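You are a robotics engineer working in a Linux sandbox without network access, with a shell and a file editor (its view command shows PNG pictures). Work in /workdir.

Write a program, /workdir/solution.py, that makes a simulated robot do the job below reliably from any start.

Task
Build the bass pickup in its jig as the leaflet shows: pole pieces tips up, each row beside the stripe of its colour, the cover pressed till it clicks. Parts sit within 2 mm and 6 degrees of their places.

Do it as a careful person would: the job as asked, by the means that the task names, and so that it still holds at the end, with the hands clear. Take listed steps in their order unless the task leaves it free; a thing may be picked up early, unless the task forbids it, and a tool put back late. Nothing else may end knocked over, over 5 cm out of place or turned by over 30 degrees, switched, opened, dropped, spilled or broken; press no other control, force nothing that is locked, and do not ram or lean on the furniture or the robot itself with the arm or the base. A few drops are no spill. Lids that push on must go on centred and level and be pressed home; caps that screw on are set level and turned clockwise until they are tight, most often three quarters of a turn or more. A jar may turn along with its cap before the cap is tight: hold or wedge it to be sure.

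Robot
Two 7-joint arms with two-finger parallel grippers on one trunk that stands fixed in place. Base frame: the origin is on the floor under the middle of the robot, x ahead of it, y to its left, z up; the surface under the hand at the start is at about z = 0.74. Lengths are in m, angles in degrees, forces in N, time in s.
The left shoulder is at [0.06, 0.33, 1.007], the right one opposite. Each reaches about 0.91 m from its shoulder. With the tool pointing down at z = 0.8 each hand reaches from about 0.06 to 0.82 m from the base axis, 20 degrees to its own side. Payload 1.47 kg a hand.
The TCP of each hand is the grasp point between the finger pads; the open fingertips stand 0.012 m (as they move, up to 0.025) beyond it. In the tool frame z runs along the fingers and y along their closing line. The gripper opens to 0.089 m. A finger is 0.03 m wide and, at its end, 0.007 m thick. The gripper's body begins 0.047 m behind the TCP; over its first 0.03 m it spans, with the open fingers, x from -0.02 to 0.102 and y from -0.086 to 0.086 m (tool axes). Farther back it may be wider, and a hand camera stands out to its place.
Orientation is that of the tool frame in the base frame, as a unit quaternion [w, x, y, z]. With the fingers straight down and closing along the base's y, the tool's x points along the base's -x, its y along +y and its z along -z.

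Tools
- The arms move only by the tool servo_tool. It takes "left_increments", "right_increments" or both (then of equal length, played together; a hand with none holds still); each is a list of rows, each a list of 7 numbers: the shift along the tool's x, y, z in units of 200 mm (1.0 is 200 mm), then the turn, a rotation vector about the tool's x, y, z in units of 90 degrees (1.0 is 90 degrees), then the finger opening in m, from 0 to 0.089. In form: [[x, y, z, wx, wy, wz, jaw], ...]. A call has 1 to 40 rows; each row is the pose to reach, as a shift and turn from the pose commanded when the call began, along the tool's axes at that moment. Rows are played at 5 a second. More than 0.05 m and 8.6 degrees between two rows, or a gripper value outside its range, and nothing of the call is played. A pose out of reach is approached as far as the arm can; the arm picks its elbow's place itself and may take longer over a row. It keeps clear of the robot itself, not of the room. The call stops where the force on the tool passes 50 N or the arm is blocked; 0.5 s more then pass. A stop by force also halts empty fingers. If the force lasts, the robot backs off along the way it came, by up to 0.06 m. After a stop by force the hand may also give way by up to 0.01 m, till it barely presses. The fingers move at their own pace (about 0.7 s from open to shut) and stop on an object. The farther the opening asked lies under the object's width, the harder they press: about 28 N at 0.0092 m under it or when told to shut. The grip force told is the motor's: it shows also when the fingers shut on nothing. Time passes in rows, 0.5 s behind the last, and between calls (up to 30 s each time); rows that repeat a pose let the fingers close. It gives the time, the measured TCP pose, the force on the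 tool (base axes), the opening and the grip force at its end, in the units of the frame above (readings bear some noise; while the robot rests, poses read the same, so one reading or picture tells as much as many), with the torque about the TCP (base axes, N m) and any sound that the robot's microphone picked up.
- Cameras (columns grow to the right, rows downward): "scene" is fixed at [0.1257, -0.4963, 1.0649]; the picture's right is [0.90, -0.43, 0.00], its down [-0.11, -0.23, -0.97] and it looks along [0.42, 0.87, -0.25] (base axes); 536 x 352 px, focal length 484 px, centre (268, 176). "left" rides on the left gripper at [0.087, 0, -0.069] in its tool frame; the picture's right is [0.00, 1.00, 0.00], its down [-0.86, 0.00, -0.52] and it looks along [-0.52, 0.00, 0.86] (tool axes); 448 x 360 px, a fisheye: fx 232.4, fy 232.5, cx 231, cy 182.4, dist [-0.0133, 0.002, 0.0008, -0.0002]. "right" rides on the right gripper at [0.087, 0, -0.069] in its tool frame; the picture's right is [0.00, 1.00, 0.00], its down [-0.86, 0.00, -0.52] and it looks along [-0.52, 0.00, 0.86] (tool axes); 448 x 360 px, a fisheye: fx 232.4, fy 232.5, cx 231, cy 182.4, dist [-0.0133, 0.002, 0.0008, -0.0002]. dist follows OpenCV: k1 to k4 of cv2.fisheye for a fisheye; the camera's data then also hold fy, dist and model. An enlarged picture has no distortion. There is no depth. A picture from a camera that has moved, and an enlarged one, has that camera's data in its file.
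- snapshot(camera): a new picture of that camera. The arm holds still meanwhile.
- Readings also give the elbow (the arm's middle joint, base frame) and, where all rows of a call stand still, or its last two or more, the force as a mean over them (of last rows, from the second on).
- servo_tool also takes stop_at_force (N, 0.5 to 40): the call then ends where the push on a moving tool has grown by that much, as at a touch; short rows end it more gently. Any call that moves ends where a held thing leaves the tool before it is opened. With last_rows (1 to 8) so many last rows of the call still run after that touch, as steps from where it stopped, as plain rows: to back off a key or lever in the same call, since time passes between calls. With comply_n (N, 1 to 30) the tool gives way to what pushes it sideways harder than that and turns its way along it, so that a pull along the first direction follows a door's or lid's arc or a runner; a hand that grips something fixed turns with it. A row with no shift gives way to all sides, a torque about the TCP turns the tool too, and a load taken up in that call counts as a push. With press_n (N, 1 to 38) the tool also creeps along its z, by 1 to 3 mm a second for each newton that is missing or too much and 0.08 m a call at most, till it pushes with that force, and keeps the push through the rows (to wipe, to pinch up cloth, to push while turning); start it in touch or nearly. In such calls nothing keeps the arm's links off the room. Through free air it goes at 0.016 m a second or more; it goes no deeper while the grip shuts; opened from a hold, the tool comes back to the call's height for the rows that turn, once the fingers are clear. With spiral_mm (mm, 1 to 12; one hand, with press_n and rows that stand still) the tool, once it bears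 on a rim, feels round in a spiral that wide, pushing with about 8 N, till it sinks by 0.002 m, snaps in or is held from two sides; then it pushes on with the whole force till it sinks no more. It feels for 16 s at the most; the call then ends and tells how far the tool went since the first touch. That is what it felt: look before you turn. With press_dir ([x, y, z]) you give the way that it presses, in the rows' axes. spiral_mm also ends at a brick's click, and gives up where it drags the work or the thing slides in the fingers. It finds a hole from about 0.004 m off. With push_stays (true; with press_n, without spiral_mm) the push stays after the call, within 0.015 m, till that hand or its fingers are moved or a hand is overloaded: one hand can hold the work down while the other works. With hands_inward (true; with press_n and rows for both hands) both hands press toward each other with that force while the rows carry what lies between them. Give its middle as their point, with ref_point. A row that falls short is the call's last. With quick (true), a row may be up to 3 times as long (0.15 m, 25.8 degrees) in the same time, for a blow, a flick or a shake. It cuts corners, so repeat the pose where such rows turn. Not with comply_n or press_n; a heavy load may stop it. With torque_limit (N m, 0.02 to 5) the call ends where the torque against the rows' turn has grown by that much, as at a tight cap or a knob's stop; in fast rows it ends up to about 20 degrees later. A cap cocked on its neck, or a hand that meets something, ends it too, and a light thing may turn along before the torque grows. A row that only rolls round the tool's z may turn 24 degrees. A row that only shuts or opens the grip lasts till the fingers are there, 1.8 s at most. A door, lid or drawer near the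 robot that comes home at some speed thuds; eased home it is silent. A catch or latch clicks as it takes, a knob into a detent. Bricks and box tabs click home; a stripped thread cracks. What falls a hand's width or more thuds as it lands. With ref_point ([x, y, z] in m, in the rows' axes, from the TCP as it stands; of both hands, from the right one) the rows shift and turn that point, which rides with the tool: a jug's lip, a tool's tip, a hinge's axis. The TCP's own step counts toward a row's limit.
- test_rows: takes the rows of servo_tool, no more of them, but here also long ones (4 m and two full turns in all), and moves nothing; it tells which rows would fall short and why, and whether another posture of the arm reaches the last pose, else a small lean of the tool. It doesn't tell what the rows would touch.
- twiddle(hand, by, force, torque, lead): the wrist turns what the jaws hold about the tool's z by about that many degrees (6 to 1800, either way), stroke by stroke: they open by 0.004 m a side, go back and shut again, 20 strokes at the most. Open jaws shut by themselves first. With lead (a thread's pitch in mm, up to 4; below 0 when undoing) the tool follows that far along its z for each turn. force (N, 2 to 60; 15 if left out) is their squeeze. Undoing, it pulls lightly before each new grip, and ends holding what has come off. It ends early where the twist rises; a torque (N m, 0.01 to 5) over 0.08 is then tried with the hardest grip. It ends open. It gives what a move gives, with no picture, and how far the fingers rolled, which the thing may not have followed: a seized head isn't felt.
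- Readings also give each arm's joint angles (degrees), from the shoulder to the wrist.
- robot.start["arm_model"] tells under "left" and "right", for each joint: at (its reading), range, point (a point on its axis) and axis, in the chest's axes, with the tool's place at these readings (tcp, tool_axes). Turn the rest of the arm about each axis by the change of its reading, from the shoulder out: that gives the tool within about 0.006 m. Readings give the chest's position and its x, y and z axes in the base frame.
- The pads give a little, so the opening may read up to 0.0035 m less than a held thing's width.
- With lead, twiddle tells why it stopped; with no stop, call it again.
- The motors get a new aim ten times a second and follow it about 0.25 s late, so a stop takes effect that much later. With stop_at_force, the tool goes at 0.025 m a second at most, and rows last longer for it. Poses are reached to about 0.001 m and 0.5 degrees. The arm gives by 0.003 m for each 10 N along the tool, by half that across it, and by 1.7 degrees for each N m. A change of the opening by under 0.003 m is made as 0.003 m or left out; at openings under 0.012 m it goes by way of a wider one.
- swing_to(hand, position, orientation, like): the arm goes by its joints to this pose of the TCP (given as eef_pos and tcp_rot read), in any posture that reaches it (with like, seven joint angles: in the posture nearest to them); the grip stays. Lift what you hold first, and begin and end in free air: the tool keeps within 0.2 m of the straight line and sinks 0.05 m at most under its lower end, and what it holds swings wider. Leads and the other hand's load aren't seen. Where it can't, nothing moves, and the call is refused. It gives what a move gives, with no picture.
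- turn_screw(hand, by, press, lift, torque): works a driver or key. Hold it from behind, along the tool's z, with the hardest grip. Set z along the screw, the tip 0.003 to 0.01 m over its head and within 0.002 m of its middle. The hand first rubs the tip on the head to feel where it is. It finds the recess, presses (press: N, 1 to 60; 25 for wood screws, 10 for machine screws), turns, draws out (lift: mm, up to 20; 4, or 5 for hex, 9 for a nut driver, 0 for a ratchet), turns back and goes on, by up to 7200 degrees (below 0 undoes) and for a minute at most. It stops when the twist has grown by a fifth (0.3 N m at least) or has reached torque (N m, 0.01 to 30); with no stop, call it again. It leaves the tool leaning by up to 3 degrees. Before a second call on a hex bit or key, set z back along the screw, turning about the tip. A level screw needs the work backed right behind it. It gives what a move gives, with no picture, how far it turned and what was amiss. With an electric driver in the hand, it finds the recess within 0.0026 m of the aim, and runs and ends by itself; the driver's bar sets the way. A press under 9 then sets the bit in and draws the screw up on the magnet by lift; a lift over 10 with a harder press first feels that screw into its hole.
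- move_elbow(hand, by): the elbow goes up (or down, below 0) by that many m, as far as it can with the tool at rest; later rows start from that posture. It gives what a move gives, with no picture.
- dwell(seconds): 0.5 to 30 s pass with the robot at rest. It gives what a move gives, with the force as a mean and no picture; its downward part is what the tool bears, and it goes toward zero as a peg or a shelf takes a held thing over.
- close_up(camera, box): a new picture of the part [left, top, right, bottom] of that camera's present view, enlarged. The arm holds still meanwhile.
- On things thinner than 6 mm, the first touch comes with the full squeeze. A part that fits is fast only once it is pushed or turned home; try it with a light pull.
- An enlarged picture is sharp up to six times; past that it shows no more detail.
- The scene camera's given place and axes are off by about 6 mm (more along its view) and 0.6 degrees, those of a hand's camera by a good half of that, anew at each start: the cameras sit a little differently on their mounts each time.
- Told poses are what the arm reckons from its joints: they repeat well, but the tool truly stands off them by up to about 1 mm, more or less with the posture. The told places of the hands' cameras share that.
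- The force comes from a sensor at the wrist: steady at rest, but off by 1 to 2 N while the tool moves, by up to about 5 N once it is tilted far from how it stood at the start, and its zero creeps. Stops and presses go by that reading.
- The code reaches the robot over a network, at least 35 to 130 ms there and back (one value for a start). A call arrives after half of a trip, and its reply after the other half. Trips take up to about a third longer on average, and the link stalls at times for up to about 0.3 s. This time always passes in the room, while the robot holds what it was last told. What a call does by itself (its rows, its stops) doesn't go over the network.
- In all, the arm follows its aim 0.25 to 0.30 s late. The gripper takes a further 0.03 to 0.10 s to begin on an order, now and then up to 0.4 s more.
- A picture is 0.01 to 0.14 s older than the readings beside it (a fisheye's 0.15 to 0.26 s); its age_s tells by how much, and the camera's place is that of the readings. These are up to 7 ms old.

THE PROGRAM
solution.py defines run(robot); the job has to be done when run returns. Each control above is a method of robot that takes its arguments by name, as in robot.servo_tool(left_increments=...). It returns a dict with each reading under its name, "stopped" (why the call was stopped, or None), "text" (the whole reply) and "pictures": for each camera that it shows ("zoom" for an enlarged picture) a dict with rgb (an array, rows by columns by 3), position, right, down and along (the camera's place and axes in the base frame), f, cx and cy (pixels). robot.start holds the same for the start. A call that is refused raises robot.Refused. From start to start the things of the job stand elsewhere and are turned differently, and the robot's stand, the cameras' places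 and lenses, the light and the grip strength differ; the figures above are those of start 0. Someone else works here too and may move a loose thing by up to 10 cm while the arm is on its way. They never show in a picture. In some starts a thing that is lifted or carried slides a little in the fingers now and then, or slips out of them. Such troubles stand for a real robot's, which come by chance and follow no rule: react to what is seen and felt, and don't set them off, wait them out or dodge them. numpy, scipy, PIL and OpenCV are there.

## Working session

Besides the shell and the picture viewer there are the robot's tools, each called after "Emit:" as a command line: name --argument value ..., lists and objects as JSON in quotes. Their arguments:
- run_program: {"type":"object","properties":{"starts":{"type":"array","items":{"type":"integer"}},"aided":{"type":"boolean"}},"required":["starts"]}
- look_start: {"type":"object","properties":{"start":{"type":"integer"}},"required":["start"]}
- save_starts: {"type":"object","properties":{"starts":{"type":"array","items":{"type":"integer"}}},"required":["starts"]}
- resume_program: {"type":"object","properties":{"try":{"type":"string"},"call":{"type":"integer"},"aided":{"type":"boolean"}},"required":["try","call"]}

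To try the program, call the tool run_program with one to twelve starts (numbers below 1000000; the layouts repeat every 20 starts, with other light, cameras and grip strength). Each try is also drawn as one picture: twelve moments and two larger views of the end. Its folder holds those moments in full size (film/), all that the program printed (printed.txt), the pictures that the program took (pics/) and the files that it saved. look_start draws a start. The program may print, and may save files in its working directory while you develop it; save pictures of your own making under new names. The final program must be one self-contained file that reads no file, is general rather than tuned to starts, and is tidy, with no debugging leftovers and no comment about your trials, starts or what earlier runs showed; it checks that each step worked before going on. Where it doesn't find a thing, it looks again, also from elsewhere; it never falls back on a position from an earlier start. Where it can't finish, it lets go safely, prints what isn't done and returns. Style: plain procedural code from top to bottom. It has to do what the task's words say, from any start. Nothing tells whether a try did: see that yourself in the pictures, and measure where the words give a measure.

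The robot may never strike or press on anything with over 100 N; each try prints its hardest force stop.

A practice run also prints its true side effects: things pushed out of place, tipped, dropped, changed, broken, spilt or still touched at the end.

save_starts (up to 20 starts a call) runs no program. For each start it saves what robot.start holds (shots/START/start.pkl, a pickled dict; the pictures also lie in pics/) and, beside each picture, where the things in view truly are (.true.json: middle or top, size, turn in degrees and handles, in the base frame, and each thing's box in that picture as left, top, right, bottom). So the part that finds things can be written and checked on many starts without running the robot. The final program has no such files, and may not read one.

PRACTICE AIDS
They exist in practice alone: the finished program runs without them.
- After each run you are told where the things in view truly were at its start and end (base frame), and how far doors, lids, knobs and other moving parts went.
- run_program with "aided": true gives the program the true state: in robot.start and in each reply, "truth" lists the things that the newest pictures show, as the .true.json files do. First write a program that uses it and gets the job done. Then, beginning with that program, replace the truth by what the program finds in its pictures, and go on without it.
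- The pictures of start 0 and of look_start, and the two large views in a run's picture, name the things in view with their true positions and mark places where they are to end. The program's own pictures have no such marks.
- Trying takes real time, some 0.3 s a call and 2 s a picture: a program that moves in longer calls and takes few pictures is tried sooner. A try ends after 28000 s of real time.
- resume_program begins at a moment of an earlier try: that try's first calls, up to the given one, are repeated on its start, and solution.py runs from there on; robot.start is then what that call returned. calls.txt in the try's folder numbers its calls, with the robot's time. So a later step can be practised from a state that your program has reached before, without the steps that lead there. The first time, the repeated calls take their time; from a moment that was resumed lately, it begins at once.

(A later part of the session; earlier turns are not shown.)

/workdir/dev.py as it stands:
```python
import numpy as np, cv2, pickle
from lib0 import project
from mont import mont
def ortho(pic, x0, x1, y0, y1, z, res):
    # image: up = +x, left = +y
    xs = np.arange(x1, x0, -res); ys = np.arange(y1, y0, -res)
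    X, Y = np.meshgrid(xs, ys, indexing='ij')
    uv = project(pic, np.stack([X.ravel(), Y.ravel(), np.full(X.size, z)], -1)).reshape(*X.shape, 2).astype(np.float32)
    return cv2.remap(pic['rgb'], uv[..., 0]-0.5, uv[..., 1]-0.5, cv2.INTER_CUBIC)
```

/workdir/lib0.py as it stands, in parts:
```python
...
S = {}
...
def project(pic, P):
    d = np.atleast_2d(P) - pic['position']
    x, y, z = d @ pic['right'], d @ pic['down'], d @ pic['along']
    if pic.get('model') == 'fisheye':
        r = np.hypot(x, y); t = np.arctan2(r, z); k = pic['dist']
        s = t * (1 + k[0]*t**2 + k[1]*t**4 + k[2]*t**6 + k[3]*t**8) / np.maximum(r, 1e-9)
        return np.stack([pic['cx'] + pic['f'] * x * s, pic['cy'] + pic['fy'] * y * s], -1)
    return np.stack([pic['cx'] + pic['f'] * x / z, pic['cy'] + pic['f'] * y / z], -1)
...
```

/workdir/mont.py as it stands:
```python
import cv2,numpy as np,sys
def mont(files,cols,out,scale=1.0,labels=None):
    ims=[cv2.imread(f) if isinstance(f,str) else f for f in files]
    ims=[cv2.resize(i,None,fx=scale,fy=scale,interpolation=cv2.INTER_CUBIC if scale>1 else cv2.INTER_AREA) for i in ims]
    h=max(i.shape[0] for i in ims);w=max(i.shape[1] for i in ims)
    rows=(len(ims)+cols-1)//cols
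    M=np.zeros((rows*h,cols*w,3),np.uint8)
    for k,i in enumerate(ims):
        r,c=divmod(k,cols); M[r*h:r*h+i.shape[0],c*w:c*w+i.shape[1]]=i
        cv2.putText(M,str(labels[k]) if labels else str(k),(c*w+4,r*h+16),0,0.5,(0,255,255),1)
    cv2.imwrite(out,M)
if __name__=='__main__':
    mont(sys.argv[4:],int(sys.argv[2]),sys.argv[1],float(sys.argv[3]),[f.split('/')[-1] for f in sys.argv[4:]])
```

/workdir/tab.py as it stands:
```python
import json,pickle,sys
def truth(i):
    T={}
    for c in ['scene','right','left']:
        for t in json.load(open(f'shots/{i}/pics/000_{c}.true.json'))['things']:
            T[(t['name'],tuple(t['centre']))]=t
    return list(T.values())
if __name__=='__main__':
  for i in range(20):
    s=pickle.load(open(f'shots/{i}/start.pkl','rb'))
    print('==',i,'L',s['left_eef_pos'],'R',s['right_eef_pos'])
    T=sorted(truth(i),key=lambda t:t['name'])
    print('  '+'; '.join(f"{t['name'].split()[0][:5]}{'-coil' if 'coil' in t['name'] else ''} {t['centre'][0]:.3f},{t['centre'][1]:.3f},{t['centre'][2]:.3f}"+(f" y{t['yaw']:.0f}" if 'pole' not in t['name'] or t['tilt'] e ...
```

```bash
cd /workdir; cat $(ls -d runs/* | tail -1)/printed.txt
```

```text
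zero 5.5 [ 0.  -0.1  0.4] [-0.24 -0.08  0.  ] [6.2, 12.6, 3.1, 120.0, -0.6, 47.2, -80.3]
zero 6.4 [ 0.  -0.1  0.4] [-0.24 -0.08  0.  ] [6.2, 12.7, 3.1, 120.0, -0.6, 47.2, -80.3]
zero 7.3 [ 0.  -0.1  0.4] [-0.24 -0.08  0.  ] [6.2, 12.7, 3.1, 120.0, -0.6, 47.3, -80.3]
zero 8.1 [ 0.  -0.1  0.4] [-0.24 -0.08  0.  ] [6.2, 12.7, 3.1, 120.0, -0.6, 47.3, -80.3]
z-1 9.0 [ 0.  -0.1  1.4] [-0.24 -0.08  0.  ] [6.2, 12.7, 3.1, 120.0, -0.6, 47.2, -80.3]
z-1 9.8 [ 0.3 -0.3  0.5] [-0.24 -0.08  0.  ] [6.2, 12.9, 3.1, 120.1, -0.6, 47.0, -80.3]
z-1 10.7 [ 0.2 -0.2  0.3] [-0.24 -0.08  0.  ] [6.2, 13.0, 3.1, 120.1, -0.6, 46.8, -80.3]
z-1 11.6 [ 0.2 -0.2  1.3] [-0.24 -0.08  0.  ] [6.2, 13.0, 3.1, 120.1, -0.6, 46.8, -80.3]
z-1 12.4 [ 0.  -0.4  1.2] [-0.24 -0.08  0.  ] [6.2, 13.1, 3.1, 120.2, -0.6, 46.6, -80.3]
z-1 13.3 [ 0.  -0.2  1.3] [-0.24 -0.08  0.  ] [6.2, 13.2, 3.1, 120.3, -0.6, 46.5, -80.3]
x.2 14.1 [-0.2 -0.2  1.4] [-0.24 -0.08  0.  ] [6.2, 13.2, 3.1, 120.3, -0.6, 46.5, -80.3]
x.2 15.0 [-0.4 -0.2  1.3] [-0.24 -0.08  0.  ] [6.2, 13.2, 3.1, 120.3, -0.6, 46.5, -80.3]
x.2 15.8 [0.1 0.8 0.3] [-0.24 -0.08  0.  ] [6.2, 13.3, 3.1, 120.2, -0.6, 46.4, -80.4]
x.2 16.7 [-0.2  0.7  0.3] [-0.24 -0.08  0.  ] [6.2, 13.3, 3.1, 120.2, -0.6, 46.4, -80.4]
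x.2 17.5 [ 0.7 -0.1  0.5] [-0.24 -0.08  0.  ] [6.2, 13.5, 3.1, 120.0, -0.7, 46.4, -80.3]
x.2 18.4 [0.4 0.  0.4] [-0.24 -0.08  0.  ] [6.2, 13.5, 3.1, 120.0, -0.7, 46.4, -80.3]
y.2 19.3 [ 0.4 -0.2  0.5] [-0.24 -0.08  0.  ] [6.2, 13.5, 3.1, 120.0, -0.7, 46.4, -80.3]
y.2 20.1 [ 0.4 -0.4  0.4] [-0.24 -0.08  0.  ] [6.2, 13.5, 3.1, 120.0, -0.7, 46.4, -80.3]
y.2 21.0 [ 0.4 -0.6  0.4] [-0.24 -0.08  0.  ] [6.2, 13.5, 3.1, 120.0, -0.7, 46.4, -80.3]
y.2 21.8 [0.3 0.7 0.1] [-0.24 -0.08  0.  ] [6.1, 13.4, 3.1, 120.1, -0.6, 46.4, -80.5]
y.2 22.7 [0.3 0.3 0.2] [-0.24 -0.08  0.  ] [6.1, 13.4, 3.1, 120.1, -0.6, 46.4, -80.5]
y.2 23.6 [0.3 0.1 0.1] [-0.24 -0.08  0.  ] [6.1, 13.4, 3.1, 120.1, -0.6, 46.4, -80.5]
z+10 24.4 [0.1 0.1 0.6] [-0.24 -0.08  0.  ] [6.0, 12.4, 3.1, 119.6, -0.6, 47.9, -80.6]
z-10 25.3 [0.1 0.  0.8] [-0.24 -0.08  0.  ] [6.1, 13.4, 3.1, 120.0, -0.7, 46.5, -80.5]
z+10 26.1 [ 0.1 -0.5  1.1] [-0.24 -0.08  0.  ] [6.0, 12.4, 3.2, 119.5, -0.6, 48.0, -80.5]
z-10 27.0 [0.2 0.3 0.6] [-0.24 -0.08  0.  ] [6.0, 13.4, 3.2, 120.0, -0.7, 46.5, -80.5]
z+10 27.9 [0.1 0.2 0.7] [-0.24 -0.08  0.  ] [5.9, 12.4, 3.2, 119.6, -0.6, 47.9, -80.6]
z-10 28.7 [0.7 0.2 0.9] [-0.24 -0.08  0.  ] [5.9, 13.5, 3.2, 119.9, -0.7, 46.5, -80.5]
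z+10 29.6 [0.1 0.4 0.7] [-0.24 -0.08  0.  ] [5.9, 12.4, 3.3, 119.6, -0.6, 47.9, -80.5]
z-10 30.4 [0.4 0.1 1. ] [-0.24 -0.08  0.  ] [5.9, 13.4, 3.3, 120.0, -0.7, 46.5, -80.5]
z+10 slow 32.5 [ 0.4 -0.2  0.8] [-0.24 -0.08  0.  ] [5.8, 12.4, 3.4, 119.5, -0.6, 48.0, -80.5]
z-10 slow 34.6 [ 0.2 -0.1  0.7] [-0.24 -0.08  0.  ] [5.8, 13.4, 3.4, 120.0, -0.7, 46.5, -80.4]
z+10 slow 36.6 [-0.3 -0.1  1.1] [-0.24 -0.08  0.  ] [5.8, 12.3, 3.4, 119.6, -0.6, 48.0, -80.5]
z-10 slow 38.7 [-0.1 -0.1  0.5] [-0.24 -0.08  0.  ] [5.8, 13.4, 3.4, 120.1, -0.8, 46.4, -80.4]
z+10 slow 40.7 [-0.2 -0.4  0.8] [-0.24 -0.08  0.  ] [5.7, 12.4, 3.5, 119.6, -0.7, 47.9, -80.4]
z-10 slow 42.8 [-0.  -0.2  1.5] [-0.24 -0.08  0.  ] [5.7, 13.3, 3.5, 120.0, -0.8, 46.6, -80.4]
z+10 stop 44.5 [ 0.1 -0.2  1.3] [-0.24 -0.08  0.  ] [5.7, 12.3, 3.6, 119.5, -0.7, 48.0, -80.4]
z-10 stop 46.1 [ 0.2 -0.2  0.7] [-0.24 -0.08  0.  ] [5.7, 13.4, 3.6, 120.0, -0.8, 46.5, -80.4]
z+10 stop 47.8 [-0.2 -0.4  1. ] [-0.24 -0.08  0.  ] [5.6, 12.3, 3.6, 119.6, -0.7, 47.9, -80.4]
z-10 stop 49.4 [ 0.3 -0.2  0.3] [-0.24 -0.08  0.  ] [5.6, 13.4, 3.6, 120.0, -0.8, 46.5, -80.4]
z+10 stop 51.1 [ 0.3 -0.4  1.1] [-0.24 -0.08  0.  ] [5.6, 12.4, 3.7, 119.5, -0.7, 48.0, -80.4]
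z-10 stop 52.8 [ 0.3 -0.4  0.6] [-0.24 -0.08  0.  ] [5.6, 13.5, 3.7, 120.0, -0.8, 46.5, -80.3]
zero 54.2 [ 0.4 -0.4  0.8] [-0.24 -0.08  0.  ] [5.6, 13.5, 3.7, 120.0, -0.8, 46.5, -80.3]
zero 55.7 [ 0.4 -0.4  0.8] [-0.24 -0.08  0.  ] [5.6, 13.5, 3.7, 120.0, -0.8, 46.5, -80.3]
zero 57.2 [ 0.4 -0.4  0.8] [-0.24 -0.08  0.  ] [5.6, 13.5, 3.7, 120.0, -0.8, 46.5, -80.3]
z+.02 58.0 [ 0.4 -0.4  0.8] [-0.24 -0.08  0.  ] [5.6, 13.5, 3.7, 120.0, -0.8, 46.5, -80.3]
z+.02 58.9 [ 0.4 -0.4  0.8] [-0.24 -0.08  0.  ] [5.6, 13.5, 3.7, 120.0, -0.8, 46.5, -80.3]
z+.02 59.7 [ 0.4 -0.4  0.7] [-0.24 -0.08  0.  ] [5.6, 13.5, 3.7, 120.0, -0.8, 46.5, -80.3]
dwell [ 0.4 -0.4  0.7]
dwell [ 0.4 -0.4  0.7]
dwell [ 0.4 -0.4  0.7]
```

```bash
cd /workdir; cat > cal0.py <<'E'
import pickle
from dev import *
from scipy.spatial.transform import Rotation as Rot
from scipy.optimize import least_squares
from scipy.ndimage import map_coordinates, gaussian_filter1d
P=pickle.load(open('runs/005_start3/pics.pkl','rb'))
pics=[P[k] for k in P if 'jig' in k]
def corr(p,m):
    A=np.stack([p['right'],p['down'],p['along']],1); A=Rot.from_matrix(A).as_matrix()
    B=A@Rot.from_rotvec(m[:3]).as_matrix()
    return dict(p,position=p['position']+A@m[3:6],right=B[:,0],down=B[:,1],along=B[:,2])
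def stripes(L,a,b):
    pts=[];nr=[];c=[]
    for s in (1,-1):
        for u in np.linspace(-0.9,0.9,19):
            pts+= [[u*L,s*a,0],[u*L,s*b,0]]; nr+=[[0,-s,0],[0,s,0]]; c+=[s,s]
        for v in np.linspace(0.25,0.75,5):
            for e in (1,-1): pts.append([e*L,s*(a+v*(b-a)),0]); nr.append([e,0,0]); c.append(s)
    return np.array(pts),np.array(nr,float),np.array(c)
def world(q,pts): return pts@Rot.from_euler('z',q[3]).as_matrix().T+q[:3]
def search(p,W,T,N,c,rng):
    uv=project(p,W); t=project(p,W+1e-4*T)-uv; n=np.stack([t[:,1],-t[:,0]],1); n/=np.linalg.norm(n,axis=1,keepdims=True)
    n*=np.sign(((project(p,W+1e-4*N)-uv)*n).sum(1))[:,None]
    im=p['rgb'].astype(float)
    s=np.arange(-rng,rng+.01,0.25); S=uv[:,None]+s[None,:,None]*n[:,None]-0.5
    prof=np.stack([map_coordinates(im[...,k],[S[...,1],S[...,0]],order=1,mode='nearest') for k in range(3)],-1)
    sc=np.where(c[:,None]<0,prof[...,0]-1.6*prof[...,1],prof[...,2]-prof[...,0])
    g=-gaussian_filter1d(sc,4,axis=1,order=1,mode='nearest'); i=g[:,1:-1].argmax(1)+1; r=np.arange(len(i))
    d=0.5*(g[r,i-1]-g[r,i+1])/(g[r,i-1]-2*g[r,i]+g[r,i+1]-1e-9)
    ok=(g[r,i]>1.5)&(abs(d)<1)&(uv>3).all(1)&(uv<445).all(1)
    return uv+(s[i]+0.25*d)[:,None]*n,n,ok
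x=np.array([0,0,0,0,0,0, 0.583,0.17,0.752,-np.pi/2, 0.05,0.0365,0.0465,0])
def fit(pics,x,free,rngs=(25,12,5,3)):
    x=x.copy()
    for rng in rngs:
        pts,nr,c=stripes(*x[10:13]); R=Rot.from_euler('z',x[9]).as_matrix()
        obs=[search(corr(p,x),world(x[6:10],pts),np.cross(nr,[0,0,1])@R.T,nr@R.T,c,rng) for p in pics]
        def res(y,split=False):
            z=x.copy(); z[free]=y; W=world(z[6:10],stripes(*z[10:13])[0])
            r=[(((project(corr(p,z),W)-e)*n).sum(1)+z[13])[ok] for p,(e,n,ok) in zip(pics,obs)]
            return r if split else np.concatenate(r)
        x[free]=least_squares(res,x[free],loss='cauchy',f_scale=rng/8,x_scale='jac').x
    return x,res(x[free],True)
if __name__=='__main__':
    np.set_printoptions(precision=3,suppress=True,linewidth=200)
    x,r=fit(pics,x,list(range(10)),(25,15))
    x,r=fit(pics,x,list(range(14)),(12,8,5,3))
    print('rot',np.degrees(x[:3]),'t',x[3:6]*1e3,'jig',x[6:9]*1e3,np.degrees(x[9]),'dims',x[10:13]*1e3,x[13])
    print([(len(a),round(float(np.median(abs(a))),2)) for a in r])
    for p in pics:
        y,r=fit([p],x,[6,7,9],(5,3)); print((y-x)[6:8]*1e3,np.degrees(y-x)[9].round(2),np.median(abs(r[0])).round(2),end=' | ')
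        y,r=fit([p],x,[6,7,8,9],(5,3)); print((y-x)[6:9]*1e3,np.degrees(y-x)[9].round(2),np.median(abs(r[0])).round(2))
    pickle.dump(x,open('tmp/cal3.pkl','wb'))
    for sub in ([0,3,6,9,11],[0,3,4,11],[0,6,11],[0,2,3,4,5,8]):
        y,r=fit([pics[i] for i in sub],x,list(range(10))+[13],(5,3)); print(sub,np.degrees(y-x)[:3],(y-x)[3:9]*1e3)
E
python3 cal0.py
```

```text
rot [-0.294 -0.182 -0.091] t [ 1.266 -2.819  0.257] jig [578.25  170.692 750.857] -90.01815525576745 dims [54.999 37.022 47.002] 0.09208330331854019
[(96, 0.1), (96, 0.07), (96, 0.08), (96, 0.21), (96, 0.39), (96, 0.21), (96, 0.19), (96, 0.39), (96, 0.09), (96, 0.14), (96, 0.14), (96, 0.11), (96, 0.18), (96, 0.81)]
[-0.014  0.123] 0.01 0.07 | [-0.016  0.127 -0.068] 0.01 0.05
[-0.005  0.012] 0.04 0.06 | [-0.004 -0.002  0.054] 0.04 0.06
[-0.003  0.015] -0.04 0.08 | [-0.005  0.006 -0.109] -0.04 0.05
[0.038 0.041] 0.07 0.19 | [0.045 0.033 0.309] 0.08 0.07
[0.199 0.673] 0.01 0.12 | [ 0.195  0.694 -0.189] 0.01 0.05
[-0.152 -0.041] 0.04 0.13 | [-0.134 -0.038 -0.239] 0.04 0.12
[0.076 0.069] 0.07 0.07 | [0.074 0.069 0.013] 0.07 0.07
[-0.233 -0.207] -0.06 0.09 | [-0.244 -0.216  0.073] -0.06 0.09
[-0.056  0.07 ] -0.01 0.08 | [-0.07   0.08  -0.114] -0.01 0.07
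[ 0.022 -0.098] -0.05 0.06 | [ 0.032 -0.099  0.098] -0.05 0.06
[ 0.079 -0.142] -0.06 0.08 | [ 0.055 -0.145 -0.163] -0.06 0.08
[ 0.036 -0.035] -0.02 0.06 | [ 0.039 -0.032  0.095] -0.01 0.06
[-0.093  0.065] -0.05 0.1 | [-0.08   0.049 -0.248] -0.05 0.11
[-0.317 -0.385] 0.04 0.05 | [-0.316 -0.383  0.047] 0.05 0.05
[0, 3, 6, 9, 11] [ 0.043  0.044 -0.031] [-0.151  0.139 -0.017  0.037  0.008  0.115]
[0, 3, 4, 11] [0.246 0.017 0.072] [-0.095  1.252 -0.999  0.067  0.161  1.264]
[0, 6, 11] [0.138 0.208 0.12 ] [-0.774 -2.571  4.925 -0.008  0.057 -5.681]
[0, 2, 3, 4, 5, 8] [ 0.06  -0.088 -0.014] [ 0.558  0.455 -0.229 -0.229  0.166  0.342]
```

```bash
cd /workdir; cat > meas.py <<'E'
from cal0 import *
x=pickle.load(open('tmp/cal3.pkl','rb'))
Q=pickle.load(open('runs/004_start3/pics.pkl','rb'))
def rect(p,c,yaw,z,hu,hv,res=0.0001):
    U,V=np.meshgrid(np.arange(-hu,hu+1e-9,res),np.arange(hv,-hv-1e-9,-res))
    W=world(np.array([c[0],c[1],z,np.radians(yaw)]),np.stack([U.ravel(),V.ravel(),0*U.ravel()],1))
    uv=project(corr(p,x),W).reshape(*U.shape,2).astype(np.float32)-0.5
    return cv2.remap(p['rgb'],uv[...,0],uv[...,1],cv2.INTER_CUBIC)[...,::-1].copy()
def grid(im,hu,hv,res=0.0001,g=0.7):
    im=(255*(im/255.)**g).astype(np.uint8)
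    for u in np.arange(-0.1,0.1,0.005):
        for v in np.arange(-0.1,0.1,0.005):
            big=abs(round(u*1000))%10==0 and abs(round(v*1000))%10==0
            cv2.circle(im,(int(round((u+hu)/res)),int(round((hv-v)/res))),3 if abs(u)<1e-6 or abs(v)<1e-6 else (2 if big else 1),(0,255,0),-1)
    return im
if __name__=='__main__':
    J=x[6:8]
    def prof(k,z,v0,v1,ax):
        im=rect(pics[k],J,-90,z,0.06,0.04,0.00005).astype(float).sum(2)
        if ax==0: p=im[int((0.04-v1)/5e-5):int((0.04-v0)/5e-5)].mean(0); t=np.arange(len(p))*0.05-60
        else: p=im[:,int((0.06+v0)/5e-5):int((0.06+v1)/5e-5)].mean(1); t=40-np.arange(len(p))*0.05
        g=gaussian_filter1d(p,2,order=1); i=[j for j in range(1,len(g)-1) if abs(g[j])>4 and abs(g[j])>=max(abs(g[j-1]),abs(g[j+1]))]
        return ' '.join(f'{t[j]:.2f}({g[j]:+.0f})' for j in i)
    for z in (0.759,0.762):
        print('z',z)
        for k in (0,11): print(' stops',k,prof(k,z,-0.005,0.005,0))
        for k in (6,9): print(' bed',k,prof(k,z,-0.01,0.01,1)); print(' posts',k,prof(k,z,0.034,0.038,1))
    ims=[grid(rect(pics[2],J,-90,0.762,0.08,0.055,0.0002),0.08,0.055,0.0002),
         grid(rect(Q['plate_top'],[0.619,0.348],-119,0.7545,0.05,0.03,0.000125),0.05,0.03,0.000125),
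         grid(rect(Q['coil_top'],[0.452,0.158],20,0.754,0.05,0.03,0.000125),0.05,0.03,0.000125,0.5),
         grid(rect(Q['cover_top'],[0.648,-0.007],-60,0.756,0.05,0.03,0.000125),0.05,0.03,0.000125)]
    mont(ims,2,'tmp/a.png')
E
python3 meas.py
```

```text
z 0.759
 stops 0 -55.20(+10) -50.15(+18) -49.35(-16) -46.60(+10) 46.70(-60) 47.50(+29) 48.35(+48) 53.30(-43) 54.05(+5)
 stops 11 -54.00(+14) -53.15(+15) -52.75(-9) -48.75(+10) -48.30(-20) -47.55(-28) -47.00(+23) -46.75(+25) -45.90(-4) 46.55(-31) 49.10(+12) 49.65(+25) 50.45(-11) 54.10(+5) 54.85(-24)
 bed 6 33.00(+6) 17.75(+12) -17.20(+4) -17.80(-40) -37.25(-13)
 posts 6 33.90(-6) 32.95(+16) 28.75(+15) 27.75(-30) 17.65(+22) -17.90(-43) -18.55(+6) -27.15(+38) -30.75(-11) -31.40(-47) -32.05(+5) -37.25(-14)
 bed 9 37.35(+9) 17.85(+43) 17.30(-5) -16.90(+4) -17.60(-22) -33.75(-10)
 posts 9 37.25(+10) 32.40(-6) 31.95(+17) 31.10(+36) 27.55(-6) 26.80(-46) 26.15(+5) 17.70(+41) -17.05(+8) -17.60(-41) -27.45(+12) -28.00(+31) -28.60(-10) -32.40(-27) -33.00(+10) -33.75(-12)
z 0.762
 stops 0 -53.20(+11) -48.30(+18) -47.50(-16) -44.85(+10) 46.75(-61) 47.50(+29) 48.40(+48) 53.25(-44) 53.95(+5)
 stops 11 -53.90(+15) -53.10(+15) -52.70(-9) -48.75(+10) -48.30(-20) -47.60(-28) -47.05(+23) -46.80(+25) -45.95(-4) 43.75(+4) 44.80(-32) 47.30(+12) 47.80(+25) 48.60(-11) 52.20(+5) 52.90(-24)
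 bed 6 31.55(+6) 16.60(+12) -17.70(+4) -18.30(-40) -37.40(-13)
 posts 6 32.45(-6) 31.55(+16) 27.40(+15) 26.45(-30) 16.50(+22) -18.35(-42) -19.00(+6) -27.45(+38) -30.95(-11) -31.65(-48) -32.30(+5) -37.40(-15)
 bed 9 37.45(+9) 18.25(+44) 17.70(-5) -16.00(+4) -16.65(-22) -32.60(-10)
 posts 9 37.35(+11) 32.55(-6) 32.10(+17) 31.30(+36) 27.75(-6) 27.05(-47) 26.40(+5) 18.10(+41) -16.15(+8) -16.70(-41) -26.40(+13) -26.95(+31) -27.55(-10) -31.25(-27) -31.85(+10) -32.60(-12)
```

View /workdir/tmp/a.png

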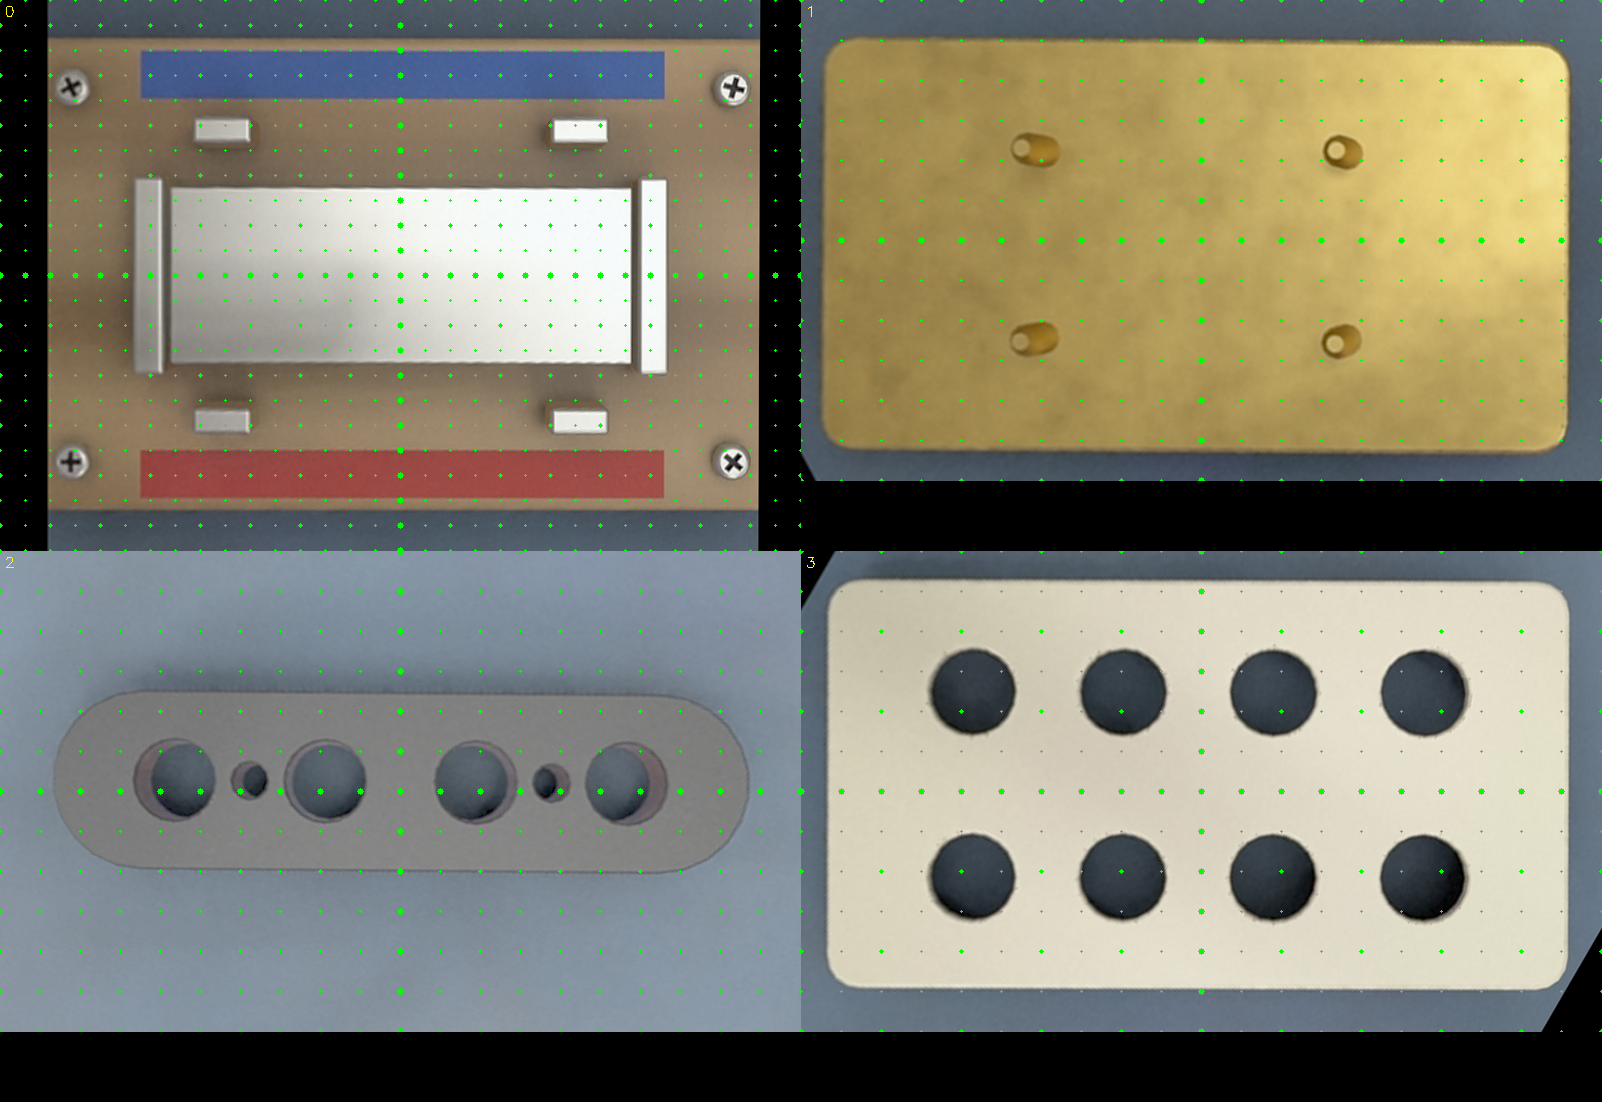

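```bash
cd /workdir; cat > colstat.py <<'E'
from dev import *
from tab import truth
import collections
np.set_printoptions(precision=2,suppress=True,linewidth=200)
D=collections.defaultdict(list)
for i in range(20):
    s=pickle.load(open(f'shots/{i}/start.pkl','rb')); T=truth(i)
    for c in ('left','right'):
        p=s['pictures'][c]; im=p['rgb'].astype(float)
        o=ortho(p,0.3,0.65,p['position'][1]-0.2,min(0.45,p['position'][1]+0.2),0.74,0.004).reshape(-1,3).astype(float)
        o=o[(o[:,2]>o[:,0]*1.15)&(o[:,1]>o[:,0]*1.05)]
        tab=np.median(o,0); D['table'].append([*tab,np.log(tab[0]/tab[1]),np.log(tab[2]/tab[1])])
        for t in T:
            if abs(t['centre'][1]-p['position'][1])>0.2 or t['centre'][0]>p['position'][0]+0.26: continue
            n=t['name']
            if not any(k in n for k in ['coil','brass','cover','magnet']): continue
            u,v=project(p,np.array([*t['centre'][:2],t['foot_top_z'][1] if 'brass' not in n else 0.755]))[0]
            col=np.median(im[int(v)-2:int(v)+3,int(u)-2:int(u)+3].reshape(-1,3),0)
            D[n].append([*col,np.log(col[0]/col[1])-np.log(tab[0]/tab[1]),np.log(col[2]/col[1])-np.log(tab[2]/tab[1]),col[1]/tab[1]])
for k,v in D.items():
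    v=np.array(v); print(k,len(v)); print('  ',v.min(0),np.median(v,0),v.max(0))
E
python3 colstat.py
```

```text
table 40
   [55.   65.   77.   -0.24  0.1 ] [ 81.5   96.   116.5   -0.17   0.17] [121.   138.   166.    -0.11   0.21]
brass base plate 13
   [98.   76.   30.    0.36 -1.1   1.17] [174.   145.    65.     0.38  -0.97   1.51] [226.   190.    91.     0.44  -0.92   1.71]
pickup coil 36
   [29.   22.   21.    0.15 -0.24  0.25] [60.5  58.   56.5   0.21 -0.2   0.64] [94.   91.   87.    0.45 -0.09  0.93]
eight-hole pickup cover 13
   [211.   191.   152.     0.13  -0.36   2.03] [243.   237.   201.     0.21  -0.33   2.28] [255.   254.   244.     0.24  -0.24   2.47]
magnet block 21
   [nan nan nan nan nan nan] [nan nan nan nan nan nan] [nan nan nan nan nan nan]
numpy/_core/fromnumeric.py:3860: RuntimeWarning: Mean of empty slice.
  return _methods._mean(a, axis=axis, dtype=dtype,
numpy/_core/_methods.py:136: RuntimeWarning: invalid value encountered in divide
  ret = um.true_divide(
```

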